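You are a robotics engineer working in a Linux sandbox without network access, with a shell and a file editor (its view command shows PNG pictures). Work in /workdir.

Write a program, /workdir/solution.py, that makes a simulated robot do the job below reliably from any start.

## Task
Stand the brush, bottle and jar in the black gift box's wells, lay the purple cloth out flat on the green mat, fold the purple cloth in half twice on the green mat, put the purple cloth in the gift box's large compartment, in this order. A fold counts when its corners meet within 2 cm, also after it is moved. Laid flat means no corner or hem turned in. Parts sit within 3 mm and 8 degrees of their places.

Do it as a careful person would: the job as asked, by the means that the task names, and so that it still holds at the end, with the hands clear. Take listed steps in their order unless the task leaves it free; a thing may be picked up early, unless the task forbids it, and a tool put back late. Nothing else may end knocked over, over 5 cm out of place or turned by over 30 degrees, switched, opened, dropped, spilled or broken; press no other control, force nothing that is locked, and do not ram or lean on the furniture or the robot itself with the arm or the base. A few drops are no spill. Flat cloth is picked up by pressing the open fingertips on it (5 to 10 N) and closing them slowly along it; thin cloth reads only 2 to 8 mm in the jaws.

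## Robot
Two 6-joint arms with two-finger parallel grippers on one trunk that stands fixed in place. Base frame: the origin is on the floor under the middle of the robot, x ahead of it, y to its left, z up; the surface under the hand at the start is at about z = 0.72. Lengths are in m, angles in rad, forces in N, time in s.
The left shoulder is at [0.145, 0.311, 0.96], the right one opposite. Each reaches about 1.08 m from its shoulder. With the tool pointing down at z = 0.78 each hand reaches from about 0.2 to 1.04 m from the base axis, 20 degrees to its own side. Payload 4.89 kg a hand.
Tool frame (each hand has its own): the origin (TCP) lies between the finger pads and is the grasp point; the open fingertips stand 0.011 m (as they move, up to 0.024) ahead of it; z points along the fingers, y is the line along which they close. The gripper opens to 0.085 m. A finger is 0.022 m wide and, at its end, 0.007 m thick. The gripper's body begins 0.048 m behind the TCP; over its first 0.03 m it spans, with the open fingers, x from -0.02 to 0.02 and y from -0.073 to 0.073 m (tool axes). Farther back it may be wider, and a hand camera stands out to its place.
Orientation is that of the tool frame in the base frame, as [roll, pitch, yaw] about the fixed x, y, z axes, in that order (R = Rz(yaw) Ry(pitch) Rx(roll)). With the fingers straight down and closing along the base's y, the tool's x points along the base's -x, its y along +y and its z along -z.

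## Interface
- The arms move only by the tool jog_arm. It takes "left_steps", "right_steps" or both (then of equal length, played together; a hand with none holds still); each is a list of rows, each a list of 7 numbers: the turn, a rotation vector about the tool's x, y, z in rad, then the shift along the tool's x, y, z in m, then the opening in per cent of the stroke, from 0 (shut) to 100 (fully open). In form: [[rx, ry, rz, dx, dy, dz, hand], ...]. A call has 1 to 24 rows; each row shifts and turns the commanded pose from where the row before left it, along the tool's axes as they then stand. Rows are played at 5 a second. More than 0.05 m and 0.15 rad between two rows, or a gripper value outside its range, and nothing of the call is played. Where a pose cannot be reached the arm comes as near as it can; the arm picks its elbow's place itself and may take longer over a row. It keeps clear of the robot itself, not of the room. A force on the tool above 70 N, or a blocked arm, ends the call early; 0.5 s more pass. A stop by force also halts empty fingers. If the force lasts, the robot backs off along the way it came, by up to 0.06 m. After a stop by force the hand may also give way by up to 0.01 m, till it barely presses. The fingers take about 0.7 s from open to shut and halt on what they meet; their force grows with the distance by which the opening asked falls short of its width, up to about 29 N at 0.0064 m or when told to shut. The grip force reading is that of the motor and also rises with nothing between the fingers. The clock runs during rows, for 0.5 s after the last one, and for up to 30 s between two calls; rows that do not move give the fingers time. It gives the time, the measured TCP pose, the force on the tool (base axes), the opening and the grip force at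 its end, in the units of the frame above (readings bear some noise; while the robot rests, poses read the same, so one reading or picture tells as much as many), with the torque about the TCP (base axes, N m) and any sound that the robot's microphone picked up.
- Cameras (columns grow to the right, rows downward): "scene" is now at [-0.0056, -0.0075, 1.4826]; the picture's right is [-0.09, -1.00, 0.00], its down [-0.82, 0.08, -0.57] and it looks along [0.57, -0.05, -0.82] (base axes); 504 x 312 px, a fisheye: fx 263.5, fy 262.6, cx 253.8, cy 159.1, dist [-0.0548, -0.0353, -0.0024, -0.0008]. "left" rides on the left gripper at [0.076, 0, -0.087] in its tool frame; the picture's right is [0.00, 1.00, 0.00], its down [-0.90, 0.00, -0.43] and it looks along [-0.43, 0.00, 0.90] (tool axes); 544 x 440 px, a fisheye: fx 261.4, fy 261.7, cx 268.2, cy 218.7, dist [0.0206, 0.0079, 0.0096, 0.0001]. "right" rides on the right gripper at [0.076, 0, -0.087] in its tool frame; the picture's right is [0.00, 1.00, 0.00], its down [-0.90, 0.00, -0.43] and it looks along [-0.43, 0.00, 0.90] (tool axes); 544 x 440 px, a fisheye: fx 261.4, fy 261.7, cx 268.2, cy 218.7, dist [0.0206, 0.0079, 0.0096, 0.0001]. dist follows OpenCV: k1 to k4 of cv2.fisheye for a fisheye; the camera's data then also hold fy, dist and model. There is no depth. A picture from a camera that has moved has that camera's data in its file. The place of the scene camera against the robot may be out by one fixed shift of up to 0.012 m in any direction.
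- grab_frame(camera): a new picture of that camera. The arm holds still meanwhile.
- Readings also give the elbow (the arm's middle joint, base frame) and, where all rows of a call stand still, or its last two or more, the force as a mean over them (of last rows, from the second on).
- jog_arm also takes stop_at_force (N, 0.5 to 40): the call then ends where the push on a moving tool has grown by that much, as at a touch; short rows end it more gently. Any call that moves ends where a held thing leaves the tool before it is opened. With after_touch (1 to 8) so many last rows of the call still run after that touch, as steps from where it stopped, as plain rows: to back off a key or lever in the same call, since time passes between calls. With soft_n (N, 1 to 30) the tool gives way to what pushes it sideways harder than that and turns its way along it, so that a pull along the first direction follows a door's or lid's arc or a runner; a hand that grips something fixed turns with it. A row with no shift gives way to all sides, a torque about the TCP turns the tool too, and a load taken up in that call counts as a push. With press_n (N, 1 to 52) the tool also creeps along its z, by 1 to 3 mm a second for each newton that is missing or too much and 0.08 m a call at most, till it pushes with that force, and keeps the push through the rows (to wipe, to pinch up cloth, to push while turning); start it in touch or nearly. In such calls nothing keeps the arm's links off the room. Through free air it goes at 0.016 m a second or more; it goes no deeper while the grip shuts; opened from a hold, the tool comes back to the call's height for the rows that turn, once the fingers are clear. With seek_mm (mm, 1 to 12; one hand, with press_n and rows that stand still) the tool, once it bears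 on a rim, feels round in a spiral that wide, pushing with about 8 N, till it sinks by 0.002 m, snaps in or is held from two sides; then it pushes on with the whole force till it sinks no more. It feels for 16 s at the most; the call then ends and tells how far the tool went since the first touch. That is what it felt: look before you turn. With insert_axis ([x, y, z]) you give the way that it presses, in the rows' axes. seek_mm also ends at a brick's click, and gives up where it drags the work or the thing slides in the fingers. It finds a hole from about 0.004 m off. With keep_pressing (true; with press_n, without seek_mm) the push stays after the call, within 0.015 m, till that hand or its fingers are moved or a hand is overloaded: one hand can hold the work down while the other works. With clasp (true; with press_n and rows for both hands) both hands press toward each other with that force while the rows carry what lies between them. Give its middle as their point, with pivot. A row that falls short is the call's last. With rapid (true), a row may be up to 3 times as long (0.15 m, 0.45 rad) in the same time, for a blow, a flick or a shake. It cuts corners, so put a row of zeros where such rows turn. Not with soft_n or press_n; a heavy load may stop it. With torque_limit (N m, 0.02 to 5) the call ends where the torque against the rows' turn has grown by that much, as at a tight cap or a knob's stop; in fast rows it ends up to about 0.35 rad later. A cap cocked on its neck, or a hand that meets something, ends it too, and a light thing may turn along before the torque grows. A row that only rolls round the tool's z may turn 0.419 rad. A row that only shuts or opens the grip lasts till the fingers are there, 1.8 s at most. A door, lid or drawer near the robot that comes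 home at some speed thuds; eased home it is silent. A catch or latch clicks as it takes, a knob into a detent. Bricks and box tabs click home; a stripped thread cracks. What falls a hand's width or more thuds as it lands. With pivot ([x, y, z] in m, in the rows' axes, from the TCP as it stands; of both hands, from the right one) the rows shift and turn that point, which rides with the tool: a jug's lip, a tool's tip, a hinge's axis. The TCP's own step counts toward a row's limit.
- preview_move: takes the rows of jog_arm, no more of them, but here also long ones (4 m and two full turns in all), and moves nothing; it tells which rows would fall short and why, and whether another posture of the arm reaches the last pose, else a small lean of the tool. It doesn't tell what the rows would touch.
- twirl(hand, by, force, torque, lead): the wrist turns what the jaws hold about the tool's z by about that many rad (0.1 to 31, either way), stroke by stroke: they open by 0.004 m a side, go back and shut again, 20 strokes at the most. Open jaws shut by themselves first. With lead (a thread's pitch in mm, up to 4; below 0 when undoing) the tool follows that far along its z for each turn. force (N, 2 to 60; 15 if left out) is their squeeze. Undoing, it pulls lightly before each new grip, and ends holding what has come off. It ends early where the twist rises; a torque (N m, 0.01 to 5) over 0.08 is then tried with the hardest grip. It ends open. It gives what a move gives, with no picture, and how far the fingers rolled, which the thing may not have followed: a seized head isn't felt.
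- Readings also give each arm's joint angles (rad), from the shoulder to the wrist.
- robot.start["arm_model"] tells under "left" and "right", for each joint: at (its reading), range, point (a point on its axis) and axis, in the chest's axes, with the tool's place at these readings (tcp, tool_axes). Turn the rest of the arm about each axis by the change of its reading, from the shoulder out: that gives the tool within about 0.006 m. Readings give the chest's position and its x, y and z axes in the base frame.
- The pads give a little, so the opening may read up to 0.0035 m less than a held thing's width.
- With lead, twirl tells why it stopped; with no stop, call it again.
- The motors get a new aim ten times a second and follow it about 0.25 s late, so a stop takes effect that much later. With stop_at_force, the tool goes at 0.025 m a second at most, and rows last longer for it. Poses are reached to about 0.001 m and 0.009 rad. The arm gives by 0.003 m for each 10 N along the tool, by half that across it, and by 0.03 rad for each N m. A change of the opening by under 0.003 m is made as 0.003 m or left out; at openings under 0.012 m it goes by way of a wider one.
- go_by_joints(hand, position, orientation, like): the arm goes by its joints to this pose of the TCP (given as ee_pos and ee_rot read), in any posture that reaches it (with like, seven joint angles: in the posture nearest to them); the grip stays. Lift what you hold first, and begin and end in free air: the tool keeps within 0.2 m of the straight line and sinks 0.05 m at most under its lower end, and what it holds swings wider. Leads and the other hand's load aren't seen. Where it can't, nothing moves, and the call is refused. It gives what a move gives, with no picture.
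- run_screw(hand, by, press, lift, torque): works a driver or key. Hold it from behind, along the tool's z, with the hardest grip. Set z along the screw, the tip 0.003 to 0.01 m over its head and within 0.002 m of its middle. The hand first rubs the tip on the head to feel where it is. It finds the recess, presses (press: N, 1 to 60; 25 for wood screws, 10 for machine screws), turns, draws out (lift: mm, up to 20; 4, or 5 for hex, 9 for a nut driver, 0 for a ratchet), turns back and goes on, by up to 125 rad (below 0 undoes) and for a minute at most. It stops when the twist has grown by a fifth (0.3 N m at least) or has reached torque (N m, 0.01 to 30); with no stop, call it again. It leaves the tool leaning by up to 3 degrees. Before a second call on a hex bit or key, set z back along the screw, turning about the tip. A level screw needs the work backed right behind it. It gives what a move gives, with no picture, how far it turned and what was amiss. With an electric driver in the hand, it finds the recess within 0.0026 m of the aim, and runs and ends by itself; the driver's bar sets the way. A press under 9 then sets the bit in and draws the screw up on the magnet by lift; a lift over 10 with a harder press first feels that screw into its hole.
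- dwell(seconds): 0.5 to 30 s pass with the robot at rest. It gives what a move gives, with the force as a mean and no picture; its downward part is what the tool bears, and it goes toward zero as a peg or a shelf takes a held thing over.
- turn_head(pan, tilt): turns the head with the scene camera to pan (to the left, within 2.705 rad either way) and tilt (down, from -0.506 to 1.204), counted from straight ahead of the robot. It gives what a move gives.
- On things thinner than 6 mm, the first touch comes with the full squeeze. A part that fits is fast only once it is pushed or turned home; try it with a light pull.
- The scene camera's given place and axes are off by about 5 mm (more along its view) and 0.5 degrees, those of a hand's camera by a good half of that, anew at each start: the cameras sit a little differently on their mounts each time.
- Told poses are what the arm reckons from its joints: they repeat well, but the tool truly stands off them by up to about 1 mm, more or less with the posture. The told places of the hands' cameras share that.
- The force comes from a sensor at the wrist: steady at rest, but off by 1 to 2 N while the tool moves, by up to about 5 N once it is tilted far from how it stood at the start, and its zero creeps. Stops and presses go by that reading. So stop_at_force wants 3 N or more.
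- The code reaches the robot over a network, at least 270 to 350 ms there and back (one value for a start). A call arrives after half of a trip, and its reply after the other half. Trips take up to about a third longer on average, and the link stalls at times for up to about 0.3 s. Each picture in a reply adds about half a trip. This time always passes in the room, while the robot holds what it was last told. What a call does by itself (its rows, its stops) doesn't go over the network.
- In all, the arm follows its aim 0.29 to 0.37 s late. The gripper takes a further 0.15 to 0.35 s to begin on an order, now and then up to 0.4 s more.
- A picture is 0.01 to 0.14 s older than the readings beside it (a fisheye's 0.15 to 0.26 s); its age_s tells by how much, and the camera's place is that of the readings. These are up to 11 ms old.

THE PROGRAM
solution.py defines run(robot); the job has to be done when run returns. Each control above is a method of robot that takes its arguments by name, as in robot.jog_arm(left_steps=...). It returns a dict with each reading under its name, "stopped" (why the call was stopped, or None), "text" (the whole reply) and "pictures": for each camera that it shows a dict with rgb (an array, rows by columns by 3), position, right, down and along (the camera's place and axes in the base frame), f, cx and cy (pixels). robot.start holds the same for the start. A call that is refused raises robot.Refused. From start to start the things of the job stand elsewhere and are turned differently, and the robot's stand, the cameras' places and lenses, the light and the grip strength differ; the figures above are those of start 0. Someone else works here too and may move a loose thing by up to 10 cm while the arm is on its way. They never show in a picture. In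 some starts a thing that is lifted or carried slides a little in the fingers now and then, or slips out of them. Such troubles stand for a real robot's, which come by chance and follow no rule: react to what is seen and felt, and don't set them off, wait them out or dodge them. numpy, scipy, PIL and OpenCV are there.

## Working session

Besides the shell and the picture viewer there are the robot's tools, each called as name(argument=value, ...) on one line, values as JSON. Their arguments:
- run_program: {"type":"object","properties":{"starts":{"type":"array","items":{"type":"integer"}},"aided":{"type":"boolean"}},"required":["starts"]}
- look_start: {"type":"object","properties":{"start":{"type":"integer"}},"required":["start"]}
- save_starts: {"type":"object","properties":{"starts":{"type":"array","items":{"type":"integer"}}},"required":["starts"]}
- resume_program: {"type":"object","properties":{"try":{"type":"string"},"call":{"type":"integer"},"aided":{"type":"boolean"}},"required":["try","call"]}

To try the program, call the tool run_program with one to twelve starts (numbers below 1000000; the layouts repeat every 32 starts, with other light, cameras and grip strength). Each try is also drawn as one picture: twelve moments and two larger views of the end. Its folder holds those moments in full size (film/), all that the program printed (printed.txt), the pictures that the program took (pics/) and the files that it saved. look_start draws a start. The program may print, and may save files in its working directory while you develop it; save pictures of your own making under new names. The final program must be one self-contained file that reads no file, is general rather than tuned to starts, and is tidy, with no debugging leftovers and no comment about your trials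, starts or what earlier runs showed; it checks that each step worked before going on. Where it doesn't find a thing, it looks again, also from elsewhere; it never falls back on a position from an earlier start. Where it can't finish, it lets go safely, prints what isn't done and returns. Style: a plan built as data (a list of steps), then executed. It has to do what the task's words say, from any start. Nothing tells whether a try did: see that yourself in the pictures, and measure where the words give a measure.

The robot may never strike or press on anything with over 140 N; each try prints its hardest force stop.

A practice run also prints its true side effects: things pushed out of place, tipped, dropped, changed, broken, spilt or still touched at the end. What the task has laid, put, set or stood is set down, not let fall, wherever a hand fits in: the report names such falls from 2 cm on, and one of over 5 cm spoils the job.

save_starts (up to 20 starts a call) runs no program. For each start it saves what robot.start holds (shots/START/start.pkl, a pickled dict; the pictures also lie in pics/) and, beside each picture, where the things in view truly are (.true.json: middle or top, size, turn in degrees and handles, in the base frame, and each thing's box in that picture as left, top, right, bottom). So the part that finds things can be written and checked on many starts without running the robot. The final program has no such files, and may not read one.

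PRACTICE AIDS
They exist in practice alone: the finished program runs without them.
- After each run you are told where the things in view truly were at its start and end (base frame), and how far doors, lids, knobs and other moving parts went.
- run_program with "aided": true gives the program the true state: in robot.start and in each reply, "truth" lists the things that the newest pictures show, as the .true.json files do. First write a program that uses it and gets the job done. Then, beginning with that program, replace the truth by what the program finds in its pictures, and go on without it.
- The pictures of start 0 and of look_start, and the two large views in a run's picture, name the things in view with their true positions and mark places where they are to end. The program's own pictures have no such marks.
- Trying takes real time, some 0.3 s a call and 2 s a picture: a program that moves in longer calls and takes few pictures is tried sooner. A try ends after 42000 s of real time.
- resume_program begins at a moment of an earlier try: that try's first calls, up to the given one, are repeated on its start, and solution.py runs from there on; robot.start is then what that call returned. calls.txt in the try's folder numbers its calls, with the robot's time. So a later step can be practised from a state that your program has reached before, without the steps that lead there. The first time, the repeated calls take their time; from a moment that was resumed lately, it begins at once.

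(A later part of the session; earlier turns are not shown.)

```bash
cd /workdir; cat dev/cloth.py
```

```text
# ---------------------------------------------------------------- laying the cloth out flat

class Spreader:
    """Works the cloth from a heap to lying flat on the mat.

    The corner that trails when the cloth is drawn over the table comes to lie free; taken with the next
    corner along its hem, it lets the cloth hang open.
    """

    def __init__(self, hands):
        self.hands, self.room, self.arms = hands, hands.room, hands.arms
        self.drawn = None        # the way the cloth was last drawn over the table

    def mat_spot(self):
        """Where on the mat the cloth's middle is to lie: clear of the box, and handy for both arms."""
        room, obstacles, lane = self.room, self.room.obstacles(), np.array([np.sign(self.room.middle) * 0.07, 0.0])

        def cost(offset):
            centre = room.spot(*offset)
            lean = max(length(self.hands.lean_for(hand, centre + 0.125 * (room.out + side * room.left), 0.006))
                       for hand, side in zip(HANDS, (1, -1)))
            cramp = max(self.arms.cramp(hand, pose(centre + 0.125 * (side * room.left - room.out), TABLE + 0.03)) for hand, side in zip(HANDS, (1, -1)))
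            margins = np.append(MAT / 2 - np.abs(offset) - SIDE / 2, free_from(obstacles, room.spot(*offset + lane), room.out, np.abs(lane) + SIDE / 2) - 0.015)
            return 1.5 * lean ** 2 + 3 * max(cramp, 0) + 12 * np.maximum(0.03 - margins, 0).sum() + length(centre - room.HANDY * room.out)
        return room.spot(*min(itertools.product(np.linspace(-0.055, 0.055, 9), np.linspace(-0.06, 0.06, 13)), key=cost))

    def work_spot(self):
        """The middle of a free stretch of table, handy for both arms."""
        room, obstacles = self.room, self.room.obstacles()

        def cost(offset):
            centre = room.spot(*offset)
            nearest = centre[0] - 0.165 * abs(room.out[0]) - 0.15 * abs(room.left[0])
            strain = max(self.arms.stretch(hand, pose(centre + 0.15 * room.out, TABLE + 0.03)) for hand in HANDS)
            cramp = max(self.arms.cramp(hand, pose(centre - 0.16 * room.out, TABLE + 0.03)) for hand in HANDS)
            return 2.5 * max(cramp + 0.03, 0) + 30 * max(0.035 - free_from(obstacles, centre, room.out, (0.19, 0.22)), 0) + 15 * max(0.33 - nearest, 0) \
                + 3 * max(strain + 0.02, 0) + length(centre - (0.5, 0.0))
        outs = np.sign(room.middle) * np.linspace(0.0, 0.36, 25)
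        return room.spot(*min(itertools.product(outs, np.linspace(-0.2, 0.2, 21)), key=cost))

    def turn_abreast(self, left, right):
        """The turn that brings hands at these two places side by side."""
        return wrap(bearing(self.room.left) - bearing(left[:2] - right[:2]))

    def beside(self, xy, span, turn=0.0):
        return {hand: xy + side * span / 2 * heading(bearing(self.room.left) + turn) for hand, side in zip(HANDS, (1, -1))}

    def abreast(self, xy, span, height, turns):
        """Both hands side by side over xy."""
        return self.hands.legs(self.beside(xy, span), turns, self.room.out, [(0.0, height)])[0]

    def stretch(self, xy, height):
        """Lift the cloth with both hands and draw it just taut; returns the hands' distance and how they are turned."""
        arms, hands = self.arms, self.hands
        left, right = map(hands.fingertips, HANDS)
        turn, span, legs = self.turn_abreast(left, right), max(length(left - right) - 0.005, 0.11), []
        for share in np.linspace(0, 1, 2 + int(abs(turn) / 0.6)):
            turns = {hand: np.append(arms.pose(hand)[3] + share * turn, arms.pose(hand)[4:] * (1 - share ** 2)) for hand in HANDS}
            ends = self.beside((left + right)[:2] / 2, span, (share - 1) * turn)
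            legs += hands.legs(ends, turns, self.room.out, [(0.0, 0.1 + 0.05 * share)])
        hands.carry(legs + [self.abreast(xy, span, height, turns)])
        free = OTHER[self.room.box_hand]
        hands.carry([{free: self.abreast(xy, min(span + 0.3, 0.86 - span), height, turns)[free]}], step=0.006, stop_at_force=3.5)
        taut = length(hands.fingertips("left") - hands.fingertips("right"))
        DBG.log("     span", round(span, 3), round(taut, 3)); DBG.held("taut", arms, HANDS, self.room.out)  # dbg
        return taut, turns

    def set_down(self, finish, span, turns, lead, run):
        """Draw the stretched cloth out up to `finish`, and smooth out the corners that were held."""
        hands, ends = self.hands, self.beside(finish, span)
        inwards = {hand: -unit(lead + side * self.room.left) for hand, side in zip(HANDS, (1, -1))}
        back = {hand: ends[hand] + 0.012 * inwards[hand] for hand in HANDS}
        hands.draw_out(hands.legs(ends, turns, lead, trailing(0.25, run) + [(0.025, 0.045), (0.0, 0.032)])
                       + hands.legs(back, turns, lead, [(0.0, 0.01)], opening=0.06))
        hands.unpinch(inwards, 0.06, 0.6)
        self.drawn = lead

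    def spread(self, lead):
        """Stretch the cloth between both hands, shake it and draw it out on the free table."""
        hands, middle = self.hands, self.work_spot()
        hands.seen_at = middle + 0.03 * lead
        span, turns = self.stretch(middle, 0.38)
        hands.carry([self.abreast(middle, span - 0.01, 0.38, turns)])
        hands.shake(HANDS)
        self.set_down(middle + 0.15 * lead, span - 0.008, turns, lead, 0.05)

    def lay_on_mat(self, lead):
        """Stretch the cloth by the corners of a hem and draw it out on the mat, that hem ahead."""
        self.hands.seen_at = self.mat_spot()
        finish = self.hands.seen_at + lead * (SIDE / 2 - 0.04)
        span, turns = self.stretch(finish - lead * 0.33, 0.33)
        self.set_down(finish, span - 0.006, turns, lead, 0.12)

    def iron(self, outline):
        """Stroke outward the corner that is drawn in most; with the other corner of the near or far hem, if that can be done."""
        hands, worst = self.hands, outline.faults.argmax()
        partner = max(((worst + 1) % 4, worst - 1), key=lambda i: abs((outline.corners[i] - outline.corners[worst]) @ self.room.left))
        strokes = [pinch_at(outline.corners[i], -outline.outward[i], -0.001, 0.07) for i in (worst, partner)]
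        for count in (2, 1):
            share = hands.easiest(strokes[:count])
            cost, poses = hands.best_poses(share)
            if poses and (cost < 1.8 or count == 1):
                DBG.log("     iron", count, worst, round(cost, 2))  # dbg
                hands.approach({hand: shifted(q, share[hand].inward * 0.029, 0.006) for hand, q in poses.items()}, dict.fromkeys(poses, 0.012))
                hands.unpinch({hand: stroke.inward for hand, stroke in share.items()}, 0.07, 0.5)
                return True
        return False

    def slide(self, outline):
        """Press on the open cloth near both sides, and draw it to its place on the mat; False if that cannot be done."""
        room, hands, arms, goal = self.room, self.hands, self.arms, self.mat_spot()
        (right, left), (near, far) = outline.halving(room.left), outline.halving(room.out)
        ahead, turn = 0.38 * unit(goal - outline.middle) @ room.out, self.turn_abreast(left, right)
        starts = {hand: outline.middle + 0.8 * (side - outline.middle) + ahead * (far - near) for hand, side in zip(HANDS, (left, right))}
        ends = {hand: goal + turned(UP * turn)[:2, :2] @ (start - outline.middle) * 1.01 for hand, start in starts.items()}
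        yaws = {hand: arms.azimuth(hand, (starts[hand] + ends[hand]) / 2) for hand in HANDS}
        first, last = ({hand: hands.reaching(hand, places[hand], 0.001, yaws[hand] + by) for hand in HANDS}
                       for places, by in ((starts, 0.0), (ends, turn)))
        if abs(turn) > 0.4 or free_from(room.obstacles(), (goal + outline.middle) / 2, room.out, (SIDE / 2, SIDE / 2)) < 0.01 \
                or max(hands.awkward(first), hands.awkward(last)) > 1.5:
            return False
        DBG.log("     slide", goal - outline.middle, round(turn, 2), hands.awkward(first), hands.awkward(last))  # dbg
        hands.approach(first, dict.fromkeys(HANDS, 0.012), outline)
        hands.touch_down(HANDS, 3)
        hands.seen_at = goal
        arms.play({hand: [(arms.pose(hand), 0.012)] * 3 for hand in HANDS}, press_n=4)
        arms.move({hand: [shifted(last[hand], z=arms.place(hand)[2] - first[hand][2])] for hand in HANDS}, step=0.015, press_n=4)
        arms.move({hand: [shifted(arms.pose(hand), z=0.05)] for hand in HANDS})
        return True

    def trail(self, hand):
        """Let the cloth hang from one hand and draw it out on the free table, away from the box."""
        room, arms, hands, middle = self.room, self.arms, self.hands, self.work_spot()
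        middle += room.to_box * max(0.0, -0.12 - (middle - room.mat) @ room.to_box)
        yaw, hands.seen_at = arms.pose(hand)[3], middle - 0.05 * room.to_box

        def at(ahead, height):
            return {hand: hands.reaching(hand, middle - room.to_box * ahead, height, yaw)}
        room.bring({}, staying=[hand])
        hands.carry([{hand: arms.raised(hand, TABLE + 0.4)}, at(-0.05, 0.47)])
        hands.shake([hand])
        last = [at(0.13, 0.09), at(0.16, 0.016)] if hand == room.box_hand else [at(0.19, 0.04), at(0.26, 0.016)]
        hands.carry([at(-0.19, 0.39), at(-0.06, 0.28)] + last)

    def take_any(self, hands, pinches):
        """Make the first of the pinches that one of these hands can get at."""
        shares = [{hand: pinch} for hand in hands for pinch in pinches]
        self.hands.pinch(next((share for share in shares if self.hands.best_poses(share)[1]), shares[0]))

    def edge_pinch(self, outline, tip, toward):
        """A pinch along the very edge beside a tip, which takes only the outermost of several layers."""
        edge, way = outline.beside(tip.place, toward, 0.037)
        inward = max(leftward(way), -leftward(way), key=lambda side: outline.depth([edge + 0.01 * side])[0])
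        return Pinch(edge + 0.004 * inward, way, 0.04, 0.0, 0.2)

    def take_up(self, outline, by_edge):
        """Take a heap with one hand, at a tip or by the edge beside one."""
        room = self.room
        tips = sorted(outline.tips(), key=lambda tip: 0.05 * abs(tip.angle - 1.4) - length(tip.place - outline.centre)
                      + room.dice.uniform(0, 0.03) * by_edge)
        DBG.state("heap", room, outline, marks=[tips[0].place])  # dbg
        self.take_any([OTHER[room.box_hand], room.box_hand],
                      [self.edge_pinch(outline, tip, outline.centre + room.dice.normal(size=2)) if by_edge
                       else pinch_at(tip.place, tip.inward, 0.007, 0.048) for tip in tips])

    def open_out(self, hand):
        """Trail the cloth from the hand that holds it, take its far end with the other, and spread it."""
        hands = self.hands
        self.trail(hand)
        if hand == self.room.box_hand:
            return
        grip = hands.fingertips(hand)[:2]
        outline = hands.watch(OTHER[hand], grip + 0.3 * self.room.to_box, 0.28)
        if outline is None:
            raise Trouble("the purple cloth does not trail from the hand")
        tips = sorted(outline.tips(2.6), key=lambda tip: -length(tip.place - grip))
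        pinches = [pinch_at(tip.place, tip.inward, 0.007, 0.048) for tip in tips]
        if length(tips[0].place - grip) > SIDE + 0.005:
            pinches[:0] = [self.edge_pinch(outline, tip, grip) if V["edge"] else pinch_at(tip.place, tip.inward, 0.003, 0.04) for tip in outline.shoulders(grip)]
        DBG.state("kite", self.room, outline, marks=[pinches[0].place]); DBG.log("     kite length", round(length(tips[0].place - grip), 3))  # dbg
        self.take_any([OTHER[hand]], pinches)
        self.spread(self.room.out)

    def best_hem(self, outline, idle):
        """The pinches at the ends of the likeliest hem, their turn, the way to lead and the doubt; or None.

        The longer no headway has been made, the more the choice is left to chance.
        """
        room, best = self.room, (3.7, None)
        for doubt, ends in sorted(outline.hems(), key=lambda each: each[0])[:5]:
            behind = [0.0 if self.drawn is None else (outline.centre - end.place) @ self.drawn for end in ends]
            cost = doubt + 1.0 - (8 * max(behind) if self.drawn is not None and outline.share < 0.93 else 4 * outline.share - 2)
            cost += room.dice.uniform(-0.3, 0.3) * idle
            pinches = [pinch_at(end.place, end.inward, *((0.013, 0.044) if outline.share > 0.8 else (0.009, 0.04))) for end in ends]
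            if outline.share < 0.58 and max(behind) > 0.05:
                apex = np.argmax(behind)
                pinches[apex] = self.edge_pinch(outline, ends[apex], ends[1 - apex].place)
                cost -= 8 * (abs(unit(ends[0].place - ends[1].place) @ self.drawn) - 0.7).clip(-0.1, 0.1)
            for lead, (left, right) in ((room.out, pinches[::-1]), (-room.out, pinches)):
                turn, held = self.turn_abreast(left.place, right.place), dict(left=left, right=right)
                if abs(turn) < 1.9 and cost < best[0]:
                    total = cost + 0.3 * (self.hands.best_poses(held, turn)[0] + abs(turn) + (not self.ends_on_mat(lead)))
                    if total < best[0]:
                        best = (total, (held, turn, lead, doubt))
        DBG.log("     best hem", round(best[0], 2), "idle", idle, best[1] and (round(best[1][1], 2), best[1][2], round(best[1][3], 2)))  # dbg
        return best[1]

    def ends_on_mat(self, lead):
        """Whether there is table enough before the mat to draw the cloth onto it that way."""
        return self.room.middle * (lead @ self.room.out) < 0

    def put_down(self):
        """Lower whatever the hands still hold of the cloth to the table, and let go."""
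        arms, hands = self.arms, self.hands
        for _ in range(3):
            with contextlib.suppress(Trouble):
                high = [hand for hand in hands.holding() if arms.place(hand)[2] > TABLE + 0.07]
                if high:
                    arms.move({hand: [hands.reaching(hand, hands.fingertips(hand)[:2], 0.03, arms.pose(hand)[3])] for hand in high})
                shut = [hand for hand in HANDS if arms.grip[hand] == 0]
                if shut:
                    hands.let_go(shut)
                return

    def lay_flat(self, attempt):
        arms, hands = self.arms, self.hands
        self.drawn, widest, idle, takes, touches, leeway = None, 0.0, 0, 0, 0, 0.005
        for _ in range(36):
            if DBG.now() > V["cap"]: raise SystemExit  # dbg
            try:
                if len(hands.holding()) == 1 and arms.place(hands.holding()[0])[2] > TABLE + 0.12:
                    arms.set_grips({OTHER[hands.holding()[0]]: STROKE})
                    self.open_out(hands.holding()[0])
                self.put_down()
                outline = hands.find()
                if outline.share > 0.93 and outline.flaw() < 0.027:
                    DBG.state("rough", self.room, outline, 0.18)  # dbg
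                    placed = self.room.within_mat(outline.points) > 0.006
                    if placed and outline.flaw() < leeway:
                        return
                    touches, leeway = touches + 1, min(leeway + 0.0013 * placed, 0.011)
                    if touches <= 5 and (self.iron if placed else self.slide)(outline):
                        continue
                idle = 0 if outline.share > min(widest + 0.04, 0.93) else idle + 1
                widest, touches = max(widest, outline.share), 0
                hem = self.best_hem(outline, idle) if idle < 1 + (outline.share > 0.56) + 3 * (outline.share > 0.7) and outline.share > 0.3 else None
                if hem is None:
                    self.take_up(outline, by_edge=takes % 2 == 1)
                    widest, takes = 0.0, takes + 1
                    self.open_out(hands.holding()[0])
                    continue
                pinches, turn, lead, doubt = hem
                DBG.state("hem", self.room, outline, marks=[each.place for each in pinches.values()])  # dbg
                hands.pinch(pinches, turn=turn)
                self.drawn = None
                (self.lay_on_mat if doubt < 1.0 and outline.share > 0.55 and self.ends_on_mat(lead) else self.spread)(lead)
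            except Trouble as trouble:
                DBG.log("TROUBLE", trouble)  # dbg
                if isinstance(trouble, Stuck):
                    self.put_down()
                    self.room.park()
        raise Trouble("the purple cloth does not come flat")
```

```bash
cd /workdir; cat dev/room.py
```

```text
# ---------------------------------------------------------------- the workplace

def free_from(obstacles, middle, way, half):
    """How far the obstacles keep from an oblong round `middle`, with its first side along `way`."""
    return (np.abs((obstacles[:, :2] - middle) @ np.transpose([way, leftward(way)])) - half).max(1).min()


class Workplace:
    """What is known of the table, and the ways of looking at it."""

    HIGH = TABLE + 0.38      # over everything on and beside the table
    LOW = TABLE + 0.14       # over everything on the box's board
    HANDY = 0.55             # how far ahead of the robot both hands work best
    TABLE_END = 0.745        # from the mat's middle, past the box; tall furniture stands beyond

    def __init__(self, robot):
        self.arms = Arms(robot)
        self.mat = self.box = self.box_hand = None
        self.parts, self.filled = {}, set()
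        self.dice = np.random.default_rng(0)

    def spot(self, out, along):
        """The place so far out from the mat's middle, and so far along toward the box."""
        return self.mat + out * self.out + along * self.to_box

    def parking(self, hand):
        """Where a hand waits: high up before its shoulder, and well aside of the mat."""
        aside = self.arms.shoulder[hand][1]
        if self.box_hand:
            aside = max(aside, self.spot(self.middle, 0.5 if hand == self.box_hand else -0.45)[1], key=lambda y: y * aside)
        return pose((0.5, aside), self.HIGH + 0.08)

    def route(self, hand, q, aside):
        """A way to q over everything on the table; it rises and sinks so far `aside`, toward the arm's own side."""
        arms, now = self.arms, self.arms.pose(hand)
        z = max(q[2], self.HIGH if length(now[:2] - q[:2]) > 0.33 or now[2] > self.HIGH else self.LOW)
        if not aside:
            return [arms.drawn_in(hand, arms.raised(hand, z)), arms.drawn_in(hand, shifted(q, z=z - q[2])), q]
        side = np.array([0.0, np.copysign(aside, arms.shoulder[hand][1])])
        ends = [shifted(each, z=max(self.LOW - each[2], 0.0)) for each in (now, q)]
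        first, last = (shifted(each, side * (each[2] < self.HIGH)) for each in ends)
        over = [arms.drawn_in(hand, shifted(each, z=max(z - each[2], 0.0))) for each in (first, last)]
        return [ends[0], first, *over, last, ends[1], q]

    def bring(self, poses, grip=None, staying=()):
        """Take hands to their poses, clear of each other; park any other that is not `staying`."""
        arms = self.arms
        parkers = {hand: self.parking(hand) for hand in HANDS if hand not in poses and hand not in staying
                   and length(arms.pose(hand) - self.parking(hand)) > 0.03}
        if parkers and poses and arms.least_gap({hand: self.route(hand, q, 0.0) for hand, q in {**poses, **parkers}.items()}) < 0.03:
            self.bring(parkers, staying=HANDS)
            parkers = {}
        if poses or parkers:
            options = []
            for aside in (0.0, 0.12, 0.22):
                routes = {hand: self.route(hand, q, aside) for hand, q in {**poses, **parkers}.items()}
                options.append((min(arms.least_gap(routes), 0.025) - 0.04 * aside, routes))
                if options[0][0] > 0.02:
                    break
            arms.move(max(options, key=lambda each: each[0])[1], None if grip is None else dict.fromkeys(poses, grip), rest=2)

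    def park(self):
        """Take both hands out of the way; one after the other where they hinder each other."""
        arms = self.arms
        try:
            return self.bring({})
        except Stuck:
            pass
        for aside in (0.22, 0.0, 0.12):
            for hand in sorted(HANDS, key=lambda hand: arms.place(hand)[0]):
                with contextlib.suppress(Trouble):
                    arms.move({hand: self.route(hand, self.parking(hand), aside)})

    def crowding(self, hand, q):
        """How deep the arm would come into the room beside the table, or into the other arm's, with the hand at q."""
        points = self.arms.links(hand, q)
        beyond = (points[:, :2] - self.mat) @ self.to_box - self.TABLE_END + 0.08
        return max(0.0, np.minimum(beyond, self.HIGH - points[:, 2]).max(), 0.38 - length(q[:2] - self.arms.shoulder[OTHER[hand]][:2]))

    def handiest(self, xy):
        """The hand that works at xy with the least strain."""
        def strain(hand):
            q = pose(xy, TABLE + 0.05)
            return self.arms.stretch(hand, q) + 1.5 * self.crowding(hand, self.arms.within_reach(hand, q))
        return min(HANDS, key=strain)

    def views_of(self, hand, xy, z, turns):
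        """Pictures with the hand above xy and its wrist turned several ways."""
        arms = self.arms
        ahead = arms.azimuth(hand, xy)
        turns = sorted(turns, reverse=bool(arms.pose(hand)[3] > ahead))
        views = []
        for turn in turns:
            self.bring({hand: pose(xy, z, ahead + turn)}, arms.grip[hand] if arms.squeeze(hand) > 3 else STROKE)
            views.append(arms.look(hand))
        return views

    def head_views(self, pans=(0.45, -0.45, 0.0), tilt=0.92):
        self.park()
        views = []
        for pan in pans:
            self.arms.call("turn_head", pan=pan, tilt=tilt)
            views.append(self.arms.look("scene"))
        return views

    def survey(self, attempt):
        """Find the mat and the box with the head's camera."""
        views = self.head_views(np.array([0.45, -0.45, 0.0]) * (1 + 0.5 * attempt), 0.92 + 0.15 * (-1) ** attempt * attempt)
        corners = mat_corners(views)
        if corners is None:
            raise Trouble("the green mat is not in sight")
        self.mat = corners.mean(0)
        score, self.box = max((box_roughly(view, self.mat, 0.6) for view in views), key=lambda found: found[0])
        if score < 0.5:
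            raise Trouble("the gift box is not in sight")
        ways = [unit(side) for side in corners - np.roll(corners, 1, 0)]
        self.to_box = max(ways, key=lambda way: way @ (self.box.place[:2] - self.mat))
        self.out = max(leftward(self.to_box), -leftward(self.to_box), key=lambda way: way[0])
        self.left = leftward(self.out)
        self.box_hand = "left" if self.to_box @ self.left > 0 else "right"
        self.middle = self.HANDY - self.mat @ self.out
        DBG.log("mat", self.mat, "out", self.out, "box", score, self.box.place)  # dbg

    def calibrate(self, attempt):
        """Measure how each hand's camera sits on its mount, and its colour cast, from views of the mat."""
        arms = self.arms
        for hand in HANDS:
            offset = self.mat - arms.shoulder[hand][:2]
            centre = self.mat - unit(offset) * np.clip(length(offset) - 0.65, -0.06, 0.12)
            arms.mount[hand], arms.tinge[hand], views = np.zeros(6), (0.0, 0.0), []
            for turn, aside, height in ((-2.0, 0.07, 0.28), (0.0, -0.07, 0.28), (2.0, 0.07, 0.28), (2.2, -0.05, 0.14),
                                        (0.7, 0.06, 0.14), (-0.7, -0.06, 0.14), (-2.2, 0.0, 0.14)):
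                xy = centre + aside * leftward(unit(offset))
                views += self.views_of(hand, xy, TABLE + height + 0.01 * attempt, [turn])
            error = mount_error(views, centre)
            DBG.log("mount", hand, error * 1000)  # dbg
            if length(error[:3]) > 0.016 or length(error[3:]) > 0.035:
                raise Trouble(f"the {hand} camera's views of the mat do not agree")
            arms.mount[hand], arms.tinge[hand] = error, colour_cast(views)
            DBG.log("tinge", np.round(arms.tinge[hand], 2))  # dbg

    def find_box(self, hand):
        """Measure where the box stands now, looking wider for it if it has gone from its place."""
        guess = self.box
        for attempt in range(4):
            views = self.views_of(hand, guess((0.09, 0.0, 0.0))[:2], self.LOW + 0.01, (-1.57, 0.0, 1.57))
            box, share = box_closely(views, guess, self.filled)
            DBG.box(box, share)  # dbg
            if share > 0.55 and length(box.place - guess.place) < 0.03:
                for part in PARTS:
                    if part.well in self.filled:
                        self.parts[part.name] = box * self.box.inverse() * self.parts[part.name]
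                self.box = box
                return views
            if share > 0.55:
                guess = box
            elif attempt < 2:
                view, = self.views_of(hand, guess.place[:2], self.HIGH, [1.5 * attempt])
                guess = box_roughly(view, guess.place, 0.15)[1]
            else:
                guess = max((box_roughly(view, self.mat, 0.6) for view in self.head_views()), key=lambda found: found[0])[1]
        raise Trouble("the gift box could not be measured")

    def find_part(self, part):
        """Find roughly where a part is, with ever wider looks."""
        known = self.parts.get(part.name)
        centre = self.box.place[:2] if known is None else known.place[:2]
        away = unit(centre - self.arms.shoulder[self.handiest(centre)][:2])
        for xy in (centre, centre + 0.15 * away, (centre + self.mat) / 2, centre - 0.15 * away):
            views = self.views_of(self.handiest(xy), xy, self.HIGH - 0.03, (-2.0, 0.0, 2.0))
            for each in PARTS:
                if each is part or each.name not in self.parts:
                    frame, overlap = spot_part(each, views, xy, 0.42)
                    DBG.part("spot", each, frame, overlap)  # dbg
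                    if overlap > 0.45:
                        self.parts[each.name] = frame
                    elif each is part:
                        self.parts.pop(part.name, None)
            if part.name in self.parts:
                return
        raise Trouble(f"the {part.name} is not in sight")

    def measure_part(self, part, hand):
        """Measure a part from close by; False if it is not near where it was last seen."""
        for _ in range(3):
            xy = self.parts[part.name](UP * part.height / 2)[:2]
            views = self.views_of(hand, xy, self.LOW, (-1.57, 0.0, 1.57))
            frame, overlap = spot_part(part, views, xy, 0.14)
            if overlap > 0.45:
                frame, overlap = part_closely(part, views, frame, (1.5, 0.8))
            DBG.part("measure", part, frame, overlap)  # dbg
            if overlap <= 0.45:
                return False
            self.parts[part.name] = frame
            if length(frame(UP * part.height / 2)[:2] - xy) < 0.025 and overlap > 0.58:
                return True
        return False

    def floor(self, xy):
        """How far above the table the fingertips would come to bear at xy."""
        inside = (np.abs(self.box.inverse()(at_height(xy, TABLE))[:2]) < BOX[:2] / 2).all()
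        return self.box(COMPARTMENT)[2] - TABLE if inside else 0.0

    def obstacles(self, but=None):
        """Points on the box and on the parts."""
        rim = oblong(BOX[:2] - BOX_WALL, 0.004)[0]
        clouds = [self.box(at_height(rim, z)) for z in (BOX[2], BOX[2] - 0.012)]
        for part in PARTS:
            if part is not but and part.name in self.parts:
                points = np.vstack([piece.points for piece in part.pieces])
                if not part.round:
                    points = at_height(oblong((part.width, 0.1), 0.005)[0], part.height)
                clouds.append(self.parts[part.name](points))
        return np.vstack(clouds)

    def within_mat(self, points):
        """How far the points keep within the mat's edges."""
        return (MAT / 2 - np.abs((points - self.mat) @ np.transpose([self.out, self.to_box]))).min()
```

```bash
cd /workdir; cat dev/parts.py
```

```text
# ---------------------------------------------------------------- standing the parts in their wells

# `held` is the hand's frame in the part's own; `pick` and `put` are the hand's poses at either end.
Carry = namedtuple("Carry", "cost hand held pick put opening")


class Fitter:
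    """Stands the parts in the box's wells."""

    def __init__(self, room):
        self.room, self.arms = room, room.arms
        self.whims = {}          # extra costs that vary the choice of grip from one attempt to the next
        self.doubted = None      # where a part was thought to be when it last seemed to have been moved
        self.carried = None

    def seat(self, part):
        return self.room.box * Frame(at_height(part.well, WELL_FLOOR), np.eye(3))

    def strain(self, hand, q, width, play, obstacles):
        """How awkward it is to come down to q with the fingers `play` wider than `width`; infinite where that cannot be done."""
        arms = self.arms
        if arms.stretch(hand, q) > -0.002 or arms.cramp(hand, q) > -0.002 or arms.twist(hand, q) > arms.ROLL - 0.15:
            return np.inf
        free = min(clearance(shifted(q, z=z), width + play, obstacles) for z in (0.0, 0.015, 0.035))
        if free < -0.001 or any(clearance(q, width + gap, obstacles) < -0.001 for gap in np.arange(-0.005, play, 0.008)):
            return np.inf
        return 60 * max(0.008 - free, 0) + 0.04 * arms.twist(hand, q) + 12 * self.room.crowding(hand, q)

    def grasps(self, part, frame, pitch):
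        """The ways to grip the part with the fingers pitched so, each as (cost, hand's pose, its frame in the part's)."""
        lying = frame.tilt() > 0.8
        aim = frame(UP * (min(0.028, part.height / 2) if lying else part.hold))
        if lying:
            depth, yaws = 0.005, bearing(frame.axes[:, 2]) + np.array([0, np.pi])
        else:
            depth = (part.hold - part.lowest - 0.011 * np.sin(abs(pitch))) / np.cos(pitch)
            yaws = np.arange(24) * np.pi / 12 if part.round else bearing(frame.axes[:, 1]) + np.array([0, np.pi])
        for yaw in yaws:
            slope = 0.0 if part.round else np.arcsin(-frame.axes[:2, 2] @ heading(yaw))
            upright = frame if part.round else Frame(frame.place, turned(UP * yaw) @ turned([0, -slope, 0]) @ turned(UP * np.pi / 2))
            square = frame_of(pose(aim, aim[2], yaw, heading(yaw) * (pitch + slope)))
            back = Frame(UP * (depth - fingertip(part.width)), np.eye(3))
            for roll in (0.0,) if part.round else (0.0, -0.12, 0.12, -0.24, 0.24):
                rolled = Frame(aim, turned(at_height(heading(yaw), 0) * roll) @ square.axes)
                yield 3 * abs(roll), pose_of(rolled * back), upright.inverse() * square * back

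    def best_carry(self, part, goals, pitches):
        """The least awkward way to take the part to one of the goals (frames), or None."""
        frame, obstacles, best = self.room.parts[part.name], self.room.obstacles(part), None
        for hand, pitch in itertools.product(HANDS, pitches):
            picks = []
            for cost, q, held in self.grasps(part, frame, pitch):
                q = self.arms.unwound(hand, q)
                cost += 1.5 * abs(pitch) + self.whims[hand] @ heading(q[3])
                picks += [(cost + extra + self.strain(hand, q, part.width, play, obstacles), q, held, part.width + play)
                          for extra, play in ((0.0, 0.02), (0.15, 0.008))]
            picks = sorted((each for each in picks if np.isfinite(each[0])), key=lambda each: each[0])
            for (cost, pick, held, opening), goal in itertools.product(picks[:1 if part.round and frame.tilt() < 0.8 else 4], goals):
                put = self.arms.unwound(hand, pose_of(goal * held))
                total = cost + self.strain(hand, put, part.width, 0.008, obstacles)
                if total < (np.inf if best is None else best.cost):
                    best = Carry(total, hand, held, pick, put, opening)
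        return best

    def free_spot(self, part):
        """A place on the mat, clear of the things, that both hands come near."""
        room = self.room
        spots = [room.spot(*offset) for offset in itertools.product(np.linspace(-0.15, 0.15, 7), repeat=2)]
        obstacles = room.obstacles(part)[:, :2]
        return min(spots, key=lambda xy: max(length(xy - self.arms.shoulder[hand][:2]) for hand in HANDS)
                   + 5 * max(0.0, 0.13 - np.linalg.norm(obstacles - xy, axis=1).min()))

    def plan(self, part):
        """The next carry, and whether it ends in the well; else it ends on the mat, upright where it can."""
        frame, spot = self.room.parts[part.name], self.free_spot(part)
        spins = [Frame((0, 0, 0), turned(UP * yaw)) for yaw in np.arange(24) * np.pi / 12]
        standing = [Frame(at_height(spot, TABLE), spin.axes) for spin in spins]
        gentle, near_spot = (0.0, -0.08, 0.08, -0.16, 0.16, -0.25, 0.25, -0.35, 0.35, -0.45), length(frame.place[:2] - spot) < 0.1
        if frame.tilt() < 0.8:
            carry = self.best_carry(part, [self.seat(part) * spin for spin in spins[::1 if part.round else 12]], gentle)
            home = carry is not None and (carry.cost < 1.6 or near_spot)
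            carry = carry if home else self.best_carry(part, standing, gentle)
        else:
            axes = turned(UP * (bearing(-self.room.to_box) - bearing(frame.axes[:, 2]))) @ frame.axes
            lying = Frame(at_height(spot, TABLE + part.width / 2) - axes[:, 2] * part.height / 2, axes)
            home, carry = False, near_spot and self.best_carry(part, standing, (-1.0, -1.1)) or self.best_carry(part, [lying], gentle)
        if carry is None:
            self.draw_clear(part)
            raise Trouble(f"there was no room to grip the {part.name}")
        return carry, home

    def draw_clear(self, part):
        """Press the fingertips on a part, and draw it a little way from what hems it in."""
        room, arms, frame = self.room, self.arms, self.room.parts[part.name]
        points, obstacles = frame(np.vstack([piece.points for piece in part.pieces])), room.obstacles(part)
        middle, body = frame(UP * part.height / 2)[:2], np.vstack([np.linspace(a, b, 8) for a, b in zip(points, points[::-1])])[:, :2]

        def freedom(way):
            gaps = [np.linalg.norm(obstacles[:, None, :2] - body - share * way, axis=2).min() for share in (0.3, 0.6, 1.0)]
            return np.mean(gaps) + 0.1 * way @ unit(room.mat - middle)
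        way, hand = max(ring(0.03, 16), key=freedom), room.handiest(middle)
        q = arms.unwound(hand, pose(middle, points[:, 2].max() + fingertip(0.012), bearing(leftward(way))), np.pi)
        q = arms.within_reach(hand, q)
        q = shifted(q, -q[4:] * fingertip(0.012))
        DBG.log("draw clear", way, q)  # dbg
        room.bring({hand: shifted(q, z=0.06)}, 0.012)
        arms.go(hand, shifted(q, z=0.012), rest=1)
        arms.go(hand, shifted(q, z=-0.012), step=0.004, stop_at_force=3)
        arms.go(hand, shifted(arms.pose(hand), way), step=0.004, press_n=4)
        arms.go(hand, shifted(arms.pose(hand), z=0.05))
        room.parts[part.name] = Frame(frame.place + at_height(way, 0), frame.axes)

    def still_there(self, part, hand):
        """Whether one more picture shows the part where it was measured, or it was measured there twice."""
        known = self.room.parts[part.name]
        view = self.arms.look(hand)
        if not view.shows(known(UP * part.height)) or self.doubted is not None and length(self.doubted - known.place) < 0.003:
            return True
        frame, overlap = part_closely(part, [view], known, (1.5,))
        moved = view.cast(frame(UP * part.hold), TABLE) - view.cast(known(UP * part.hold), TABLE)
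        DBG.log("still there", round(overlap, 2), moved * 1000)  # dbg
        self.doubted = None if overlap > 0.4 and length(moved) < 0.004 else known.place
        return self.doubted is None

    def pick(self, part, carry):
        """Grip the part; returns the hand's frame in the part's own."""
        arms, hand = self.arms, carry.hand
        self.room.bring({hand: shifted(carry.pick, z=0.075)}, STROKE)
        if not self.still_there(part, hand):
            raise Trouble(f"the {part.name} has been moved")
        arms.go(hand, shifted(carry.pick, z=0.045), grip=carry.opening, rest=1)
        if not arms.go(hand, carry.pick, step=0.006, stop_at_force=4):
            arms.go(hand, carry.pick, rest=1)
        DBG.log("down", (arms.place(hand) - carry.pick[:3]) * 1000, arms.readings[hand + "_force"])  # dbg
        if arms.place(hand)[2] - carry.pick[2] > 0.004:
            raise Trouble(f"the fingers met something on the way to the {part.name}")
        error = frame_of(carry.pick).inverse() * arms.frame(hand)
        arms.play({hand: [(arms.pose(hand), opening) for opening in (part.width + 0.004, part.width - 0.003, 0.0, 0.0)]})
        DBG.log("gripped", arms.opening(hand), arms.squeeze(hand), error.place * 1000)  # dbg
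        self.carried = (part, carry)
        if not self.holds(part, hand):
            raise Trouble(f"the fingers missed the {part.name}")
        return carry.held * Frame(error.place * (1, 0, 1), error.axes)

    def holds(self, part, hand):
        return part.width - 0.006 < self.arms.opening(hand) < part.width + 0.003 and self.arms.squeeze(hand) > 3

    def carry_over(self, part, carry):
        """Lift the part just over what lies on its way, and bring it above its goal."""
        arms, hand = self.arms, carry.hand
        obstacles = self.room.obstacles(part)
        way = np.linspace(arms.place(hand)[:2], carry.put[:2], 12)
        near = np.linalg.norm(obstacles[:, None, :2] - way, axis=2).min(1) < 0.09
        z = obstacles[near, 2].max(initial=TABLE + 0.01) + 0.016 + length(carry.held.place)
        arms.go(hand, shifted(arms.pose(hand), z=0.015), step=0.008)
        arms.go(hand, arms.raised(hand, z), shifted(carry.put, z=max(z - carry.put[2], 0.02)), step=0.03, rest=2)
        if not self.holds(part, hand):
            raise Slip(f"the {part.name} slipped from the fingers")

    def lower(self, hand, put):
        """Lower the held part to `put`; True unless it comes to bear well above that."""
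        arms = self.arms
        arms.go(hand, shifted(put, z=0.018), step=0.012, rest=1)
        arms.go(hand, shifted(put, z=0.016), rest=1)
        arms.go(hand, shifted(put, z=-0.006), step=0.002, stop_at_force=4)
        DBG.log("lowered", (arms.place(hand) - put[:3]) * 1000, arms.readings[hand + "_force"])  # dbg
        return arms.place(hand)[2] - put[2] < 0.0035

    def let_go(self, part, hand):
        arms, self.carried = self.arms, None
        arms.set_grips({hand: max(part.width, arms.opening(hand)) + 0.008}, 4)
        arms.go(hand, shifted(arms.pose(hand), z=0.05), step=0.015)

    def put_down(self):
        """Set a part that is still held back where it was taken, and open the fingers."""
        if self.carried:
            part, carry = self.carried
            with contextlib.suppress(Trouble):
                if self.holds(part, carry.hand):
                    self.carry_over(part, carry._replace(put=carry.pick))
            with contextlib.suppress(Trouble):
                if self.arms.squeeze(carry.hand) > 3:
                    self.arms.go(carry.hand, shifted(self.arms.pose(carry.hand), z=-0.2), step=0.005, stop_at_force=4)
            self.let_go(part, carry.hand)

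    def insert(self, part, carry, held):
        """Lower the held part into its well and let go; True if it was felt to sink in."""
        room, arms, hand = self.room, self.arms, carry.hand
        spin = self.seat(part).inverse() * frame_of(carry.put) * carry.held.inverse()
        box, share = box_closely([arms.look(hand)], room.box, room.filled)
        DBG.log("box check", share, (box.place - room.box.place) * 1000)  # dbg
        if share < 0.5 or length(box(at_height(part.well, 0)) - room.box(at_height(part.well, 0))) > 0.0025:
            room.find_box(hand)
        put = arms.unwound(hand, pose_of(self.seat(part) * spin * held))
        if length(arms.place(hand)[:2] - put[:2]) > 0.01:
            room.bring({hand: shifted(put, z=0.03)})
        sunk = self.lower(hand, put)
        if not sunk:
            DBG.inhand("stuck", self, part, hand, held)  # dbg
            arms.play({hand: [(arms.pose(hand), 0.0)] * 3}, press_n=8, seek_mm=4, insert_axis=list(-arms.frame(hand).axes[2]))
            DBG.log("seek", (arms.place(hand) - put[:3]) * 1000, arms.readings["text"][:80], arms.readings["text"][-300:])  # dbg
            sunk = arms.place(hand)[2] - put[2] < 0.0035
        left_at = (arms.frame(hand) * held.inverse()).place
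        room.parts[part.name] = Frame(at_height(left_at[:2], self.seat(part).place[2]), (self.seat(part) * spin).axes)
        self.let_go(part, hand)
        return sunk

    def look_at(self, hand, frame):
        return self.room.views_of(hand, frame.place[:2], self.room.LOW + 0.005, (-1.57, 1.57))

    def seen_sunk(self, part, views, expected):
        """Whether the part is seen where it is expected, sunk in a well."""
        frame, overlap = part_closely(part, views, expected, sunk=INSERT_TOP - WELL_FLOOR)
        off = expected.inverse() * frame
        skew = 0.0 if part.round else abs(wrap(bearing(off.axes[:, 0]), np.pi))
        DBG.log("seated?", part.name, round(overlap, 2), off.place * 1000, round(np.degrees(skew), 1)); DBG.seat(part)  # dbg
        return overlap > 0.4 and length(off.place[:2]) < 0.004 and off.place[2] < 0.0035 and skew < 0.1

    def sits(self, part, hand):
        """Whether the part is seen in its well, with the box measured afresh."""
        room = self.room
        room.filled.add(part.well)
        room.find_box(hand)
        if self.seen_sunk(part, self.look_at(hand, self.seat(part)), self.seat(part)):
            room.parts[part.name] = self.seat(part)
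        else:
            room.filled.discard(part.well)
        return part.well in room.filled

    def stand(self, part, attempt):
        """Take the part to its well, by way of the mat if it lies on its side or is hard to get at."""
        room = self.room
        self.whims = {hand: room.dice.normal(size=2) * 0.1 * min(attempt, 3) for hand in HANDS}
        room.filled.discard(part.well)
        for _ in range(5):
            if part.name not in room.parts:
                room.find_part(part)
            looker = room.handiest(room.parts[part.name].place[:2])
            if not room.measure_part(part, looker):
                room.find_part(part)
                continue
            carry, home = self.plan(part)
            DBG.log("carry", part.name, home, round(carry.cost, 2), carry.hand, carry.pick, carry.put, carry.opening)  # dbg
            if home:
                if carry.hand != looker and not room.measure_part(part, carry.hand):
                    continue
                room.find_box(carry.hand)
                carry, home = self.plan(part)
            held = self.pick(part, carry)
            self.carry_over(part, carry)
            if home:
                sunk, left_at = self.insert(part, carry, held), room.parts[part.name]
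                if sunk and self.seen_sunk(part, self.look_at(carry.hand, left_at), left_at) or self.sits(part, carry.hand):
                    room.filled.add(part.well)
                    return
                raise Trouble(f"the {part.name} does not sit in its well")
            self.lower(carry.hand, carry.put)
            self.let_go(part, carry.hand)
            room.parts[part.name] = frame_of(carry.put) * carry.held.inverse()
        raise Trouble(f"the {part.name} could not be brought to its well")

    def review(self, attempt):
        """Look at each part in its well once more, and stand it there again if it has come out."""
        room = self.room
        hand = room.handiest(self.seat(PARTS[0]).place[:2])
        views = room.find_box(hand)
        for part in PARTS:
            if not self.seen_sunk(part, views, self.seat(part)) and not self.sits(part, hand):
                self.stand(part, attempt)
```

```bash
cd /workdir; ls runs | grep 021; cut -c1-210 runs/021_start64/log.txt | sed -n '/STEP stand the jar/,$p' | grep -v "taut\|     nip\|     press" | head -90; cat t/sub.py t/pv.py dev/off.py
```

```text
021_start34
021_start64
021_start69
021_start70
021_start72
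021_start73
021_start75
021_start76
021_start78
021_start79
021_start81
021_start84
 274.6 STEP stand the jar in its well 0 real 788
 287.3 measure jar 0.93 [ 0.  -1.6 -1. ] 0 0
 287.3 carry jar True 0.06 left [ 0.912   0.2354  0.7623 -0.      0.      0.    ] [ 0.7861  0.247   0.7713 -1.3743  0.0003  0.0002] 0.048
 301.6 box 1.0 [-0.  -0.9 -0. ] -0.3 tilt 0.0
 308.0 still there 0.96 [-0.0523  0.6032]
 314.5 down [-0.0432 -0.0135 -0.3672] [0.0, 0.5, -0.4]
 316.6 gripped 0.0277 37.9 [ 0.0432 -0.0135  0.3672]
 322.1 box check 0.8428571428571429 [ 0.2173 -4.5518  0.    ]
 334.6 box 0.84 [ 0.1 -0.9 -0. ] -0.1 tilt 0.0
 347.5 lowered [ 0.5138 -0.0764  5.016 ] [0.2, 0.2, 0.7]
 347.5   inhand stuck v 53 true [-0.1  0.1  5. ] 0 seen [ 2.  -0.4  1.4] 0.96 open 0.0271
 365.5 seek [ 0.8138 -0.0764  4.916 ] t: 365.5
left_ee_pos: [0.7871, 0.247, 0.7758]
left_ee_rot: [3.136, 0.0, 1.772]
l  [0.0761, -0.4269, 1.3851]
left joints allow a turn about the tool's z of: [1.745, -4.363]
the left tool went since the first touch: [0.0002, -0.0001, 0.0]
chest position: [-0.0001, 0.0002, 0.9603]
chest axes: [[1.0, 0.0, 0.0002], [0.0, 1.0, 0.0], [-0.0002, 0.0, 1.0]]
head pan, tilt: [-0.002, 0.922]
 381.8 box 0.99 [-0.4 -0.2 -0. ] -0.2 tilt 0.0
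 392.6 seated? jar 0.92 [-0.3161  0.0825  0.3647] 0.0
 392.6   TRUE seat jar [120. -60.   8.] tilt 0 box [0.727, 0.127, 0.743] 90.0
 392.6 STEP lay the purple cloth out flat on the green mat 0 real 1246
 408.3 heap v 62 open 0.18 top 77 sides [ 95 147 210  76] dg [239  72] [[-117, -341, 1], [-210, -359, 1], [-339, -429, 10], [-177, -296, 10]]
 408.3      seen 0.17 [ 60 216 108 190] gaps [ -3 -25  11  15] [38 -1 42 15] flaw 276.3
 439.3 kite v 63 open 0.3 top 43 sides [120 156  97 197] dg [275  87] [[-196, -285, 16], [-218, -168, 1], [-252, -16, 5], [-281, -108, 1]]
 439.3      seen 0.24 [247 131 242 118] gaps [29 12 11 35] [29 12 90 35] flaw 282.1
 439.3      kite length 0.278
 459.5      span 0.219 0.269
 477.5      unpinch [('left', array([-0.3, -0.8,  1.7]), np.float64(0.0039)), ('right', array([-1. ,  0.1,  3.6]), np.float64(0.0023))]
 486.4      best hem 2.71 idle 0 (-1.19, array([-1.,  0.]), np.float64(2.2))
 486.4 hem v 65 open 0.39 top 44 sides [152 228 260 234] dg [284  84] [[-22, -138, 1], [-163, -80, 1], [-92, 137, 1], [-247, -72, 1]]
 486.4      seen 0.38 [251 256 251 256] gaps [  5  31 147   2] [  5  31 147   2] flaw 266.9
 513.5      span 0.172 0.205
 531.4      unpinch [('left', array([-0.3, -0.8,  4. ]), np.float64(0.0018)), ('right', array([0.5, 0.9, 4.4]), np.float64(0.002))]
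 540.7      best hem 0.15 idle 0 (0.21, array([-1.,  0.]), np.float64(0.37))
 540.7 hem v 67 open 0.91 top 26 sides [250 268 286 271] dg [393 365] [[-423, -145, 13], [-177, -191, 19], [-88, 61, 1], [-368, 120, 1]]
 540.7      seen 0.94 [268 293 286 269] gaps [-3 19  6  3] [ 4 26  6  3] flaw 38.7
 565.8      span 0.188 0.22
 582.7      unpinch [('left', array([ 0.8,  0. , -0.3]), np.float64(0.0037)), ('right', array([0. , 0.8, 0.6]), np.float64(0.0039))]
 593.0      best hem 0.17 idle 0 (0.11, array([ 1., -0.]), np.float64(0.9))
 593.0 hem v 69 open 0.92 top 21 sides [255 273 268 257] dg [390 353] [[-416, -167, 1], [-162, -175, 20], [-127, 95, 1], [-395, 89, 1]]
 593.0      seen 0.96 [276 298 286 276] gaps [15 16 11 23] [15 18 11 23] flaw 28.8
 615.6      span 0.19 0.232
 627.9      unpinch [('left', array([-0.4, -0.3,  2.9]), np.float64(0.0026)), ('right', array([-0.6,  0.7,  2.8]), np.float64(0.0019))]
 636.1      best hem 0.13 idle 0 (-0.02, array([-1.,  0.]), np.float64(0.54))
 636.1 hem v 71 open 0.93 top 19 sides [273 277 258 281] dg [388 382] [[-168, -102, 1], [104, -85, 11], [86, 191, 1], [-172, 179, 4]]
 636.1      seen 0.96 [290 294 288 262] gaps [ 9 12 18 -1] [ 9 12 18 -1] flaw 31.6
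 660.0      span 0.191 0.211
 677.2      unpinch [('left', array([ 0.6, -1.5,  3.4]), np.float64(0.0017)), ('right', array([0.7, 1.3, 4.5]), np.float64(0.0022))]
 687.5 rough v 73 open 0.98 top 14 sides [268 279 290 295] dg [412 387] [[-423, -190, 1], [-155, -180, 11], [-127, 97, 1], [-417, 105, 4]]
 687.5      seen 1.02 [281 292 295 293] gaps [ 2 13  5  7] [ 2 16  5  7] flaw 15.8
 687.5      slide [0.2504 0.0864] 0.03 0.0 0.012799999999972387
 712.9 rough v 76 open 1.0 top 11 sides [275 281 294 292] dg [415 391] [[-174, -105, 1], [100, -91, 11], [119, 189, 1], [-175, 187, 4]]
 712.9      seen 1.02 [286 295 294 289] gaps [ 1 12  5  5] [ 1 16  5  5] flaw 16.1
 712.9      iron 2 1 0.34
 727.2      unpinch [('right', array([-0.5,  1.3,  3.1]), np.float64(0.002)), ('left', array([-0.7, -0.6,  2.4]), np.float64(0.0033))]
 735.3 rough v 77 open 0.98 top 11 sides [271 280 292 290] dg [414 386] [[-144, -85, 1], [126, -67, 11], [144, 212, 1], [-148, 205, 3]]
 735.3      seen 1.01 [290 281 293 292] gaps [ 7  1 10  2] [ 7  1 14  2] flaw 17.6
 735.3      slide [-0.0245 -0.0233] 0.0 0.0 0.0
 757.4 rough v 80 open 0.97 top 11 sides [276 276 292 292] dg [415 387] [[-171, -107, 1], [104, -84, 11], [118, 191, 1], [-174, 185, 5]]
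 757.4      seen 1.01 [291 283 289 292] gaps [ 5  3 10  4] [ 5  3 14  4] flaw 14.2
 757.4      iron 2 2 0.34
 771.3      unpinch [('right', array([-0.6,  0.4,  4.1]), np.float64(0.0016)), ('left', array([-1.3, -0.4,  4.3]), np.float64(0.0032))]
 779.5 rough v 81 open 0.98 top 11 sides [271 280 293 291] dg [415 388] [[-141, -89, 1], [129, -65, 11], [141, 215, 1], [-152, 202, 3]]
 779.5      seen 1.01 [291 280 292 292] gaps [7 2 8 3] [ 7  2 14  3] flaw 16.3
 779.5      slide [-0.0244 -0.0232] -0.02 0.0 0.0
 801.4 rough v 84 open 0.98 top 11 sides [274 277 293 293] dg [414 389] [[-170, -107, 1], [103, -87, 11], [119, 189, 1], [-174, 186, 5]]
 801.4      seen 1.0 [293 279 289 292] gaps [5 3 8 4] [ 5  3 14  4] flaw 14.8
 801.4      best hem -0.34 idle 0 (-0.02, array([-1.,  0.]), np.float64(0.26))
 801.4 hem v 84 open 0.98 top 11 sides [274 277 293 293] dg [414 389] [[-170, -107, 1], [103, -87, 11], [119, 189, 1], [-174, 186, 5]]
 801.4      seen 1.0 [293 279 289 292] gaps [5 3 8 4] [ 5  3 14  4] flaw 14.8
 837.8      span 0.193 0.213
 853.9      unpinch [('left', array([0.1, 0. , 0.1]), np.float64(0.0021)), ('right', array([0.2, 0.4, 4.8]), np.float64(0.002))]
 865.0      best hem -0.11 idle 0 (0.07, array([ 1., -0.]), np.float64(0.85))
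 865.0 hem v 86 open 0.97 top 15 sides [254 280 292 287] dg [395 392] [[-409, -179, 1], [-155, -182, 11], [-126, 96, 1], [-418, 108, 4]]
 865.0      seen 1.01 [278 295 296 293] gaps [12 13  5  7] [12 17  5  7] flaw 31.9
 888.6      span 0.199 0.222
 901.0      unpinch [('left', array([0. , 0.2, 0.3]), np.float64(0.0028)), ('right', array([-0.1, -0.3,  0.6]), np.float64(0.0023))]
 910.2 rough v 88 open 0.92 top 19 sides [265 276 273 280] dg [387 386] [[-154, -59, 1], [110, -76, 18], [135, 198, 1], [-137, 220, 4]]
 910.2      seen 0.95 [284 291 272 283] gaps [ 7 13 12  5] [ 7 13 12  5] flaw 22.0
 910.2      slide [-0.0196 -0.0298] 0.07 0.6566100220031429 0.0
 920.4 SHORT {'left': (array([ 0.705, -0.057,  0.778, -0.502,  0.018,  0.008]), array([ 0.7  , -0.056,  0.761, -0.499,  0.   ,  0.   ])), 'right': (array([ 0.685, -0.285,  0.761, -0.029, -0.   , -0.001]), array
left_ee_pos: [0.7053, -0.0573, 0.7779]
left_ee_rot: [3.126, 0.012, 2.639]
left_force: [9.0, -1.2, 31.7]
left_mean force: [5.93, 4.91, 30.86]
left_moment: [0.34, 0.02, -0.05]
left_opening: 0.0
def sub(path, old, new, count=1):
    s = open(path).read()
    assert s.count(old) >= 1, (path, old)
    open(path, 'w').write(s.replace(old, new, count))
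def between(path, first, last, new):
    """replace from the start of `first` up to (not including) `last`"""
    s = open(path).read(); i = s.index(first); j = len(s) if last is None else s.index(last, i + 1)
    open(path, 'w').write(s[:i] + new + s[j:])
import sys; sys.path.insert(0,'/workdir/dev')
from off import *
N=load('core','things')
ims=[];labs=[]
for a in sys.argv[2:]:
    r,s,n=a.split(':'); v=pkl_view(f'/workdir/runs/{r}_start{s}/d/v{int(n):03d}.pkl'); ims.append(v.rgb); labs.append(a)
show(ims,int(sys.argv[1]),labels=labs)
"""offline helpers"""
import sys, json, pickle, glob, os
sys.path.insert(0, '/workdir/dev')
import numpy as np, cv2
from PIL import Image
NS = {}
class _N:
    def __getattr__(s, k): return lambda *a, **k: None
def load(*parts):
    NS['DBG'] = _N()
    for p in parts:
        exec(compile(open(f'/workdir/dev/{p}.py').read(), p + '.py', 'exec'), NS)
    return NS
def file_view(path):
    j = json.load(open(path + '.json'))
    j = j.get('camera', j)
    j['rgb'] = np.array(Image.open(path + '.png').convert('RGB'))
    v = NS['View'](j, None, (0., 0.)); v.opening = None if 'scene' in path else 100
    return v
def pkl_view(path):
    d = pickle.load(open(path, 'rb'))
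    v = NS['View'].__new__(NS['View']); v.__dict__.update(d['view']); v.truth = d['truth']; v.readings = d['readings']
    return v
def show(ims, cols, name='/workdir/v/a.png', labels=None):
    h = max(i.shape[0] for i in ims); w = max(i.shape[1] for i in ims)
    rows = (len(ims) + cols - 1) // cols
    W = np.zeros((rows * h, cols * w, 3), np.uint8)
    for k, i in enumerate(ims):
        if i.ndim == 2: i = np.dstack([i] * 3)
        i = np.ascontiguousarray(i.astype(np.uint8))
        if labels: cv2.putText(i, str(labels[k]), (2, 11), cv2.FONT_HERSHEY_PLAIN, 0.9, (255, 255, 0), 1)
        W[(k // cols) * h:(k // cols) * h + i.shape[0], (k % cols) * w:(k % cols) * w + i.shape[1]] = i
    cv2.imwrite(name, W[..., ::-1]); print(W.shape)
```

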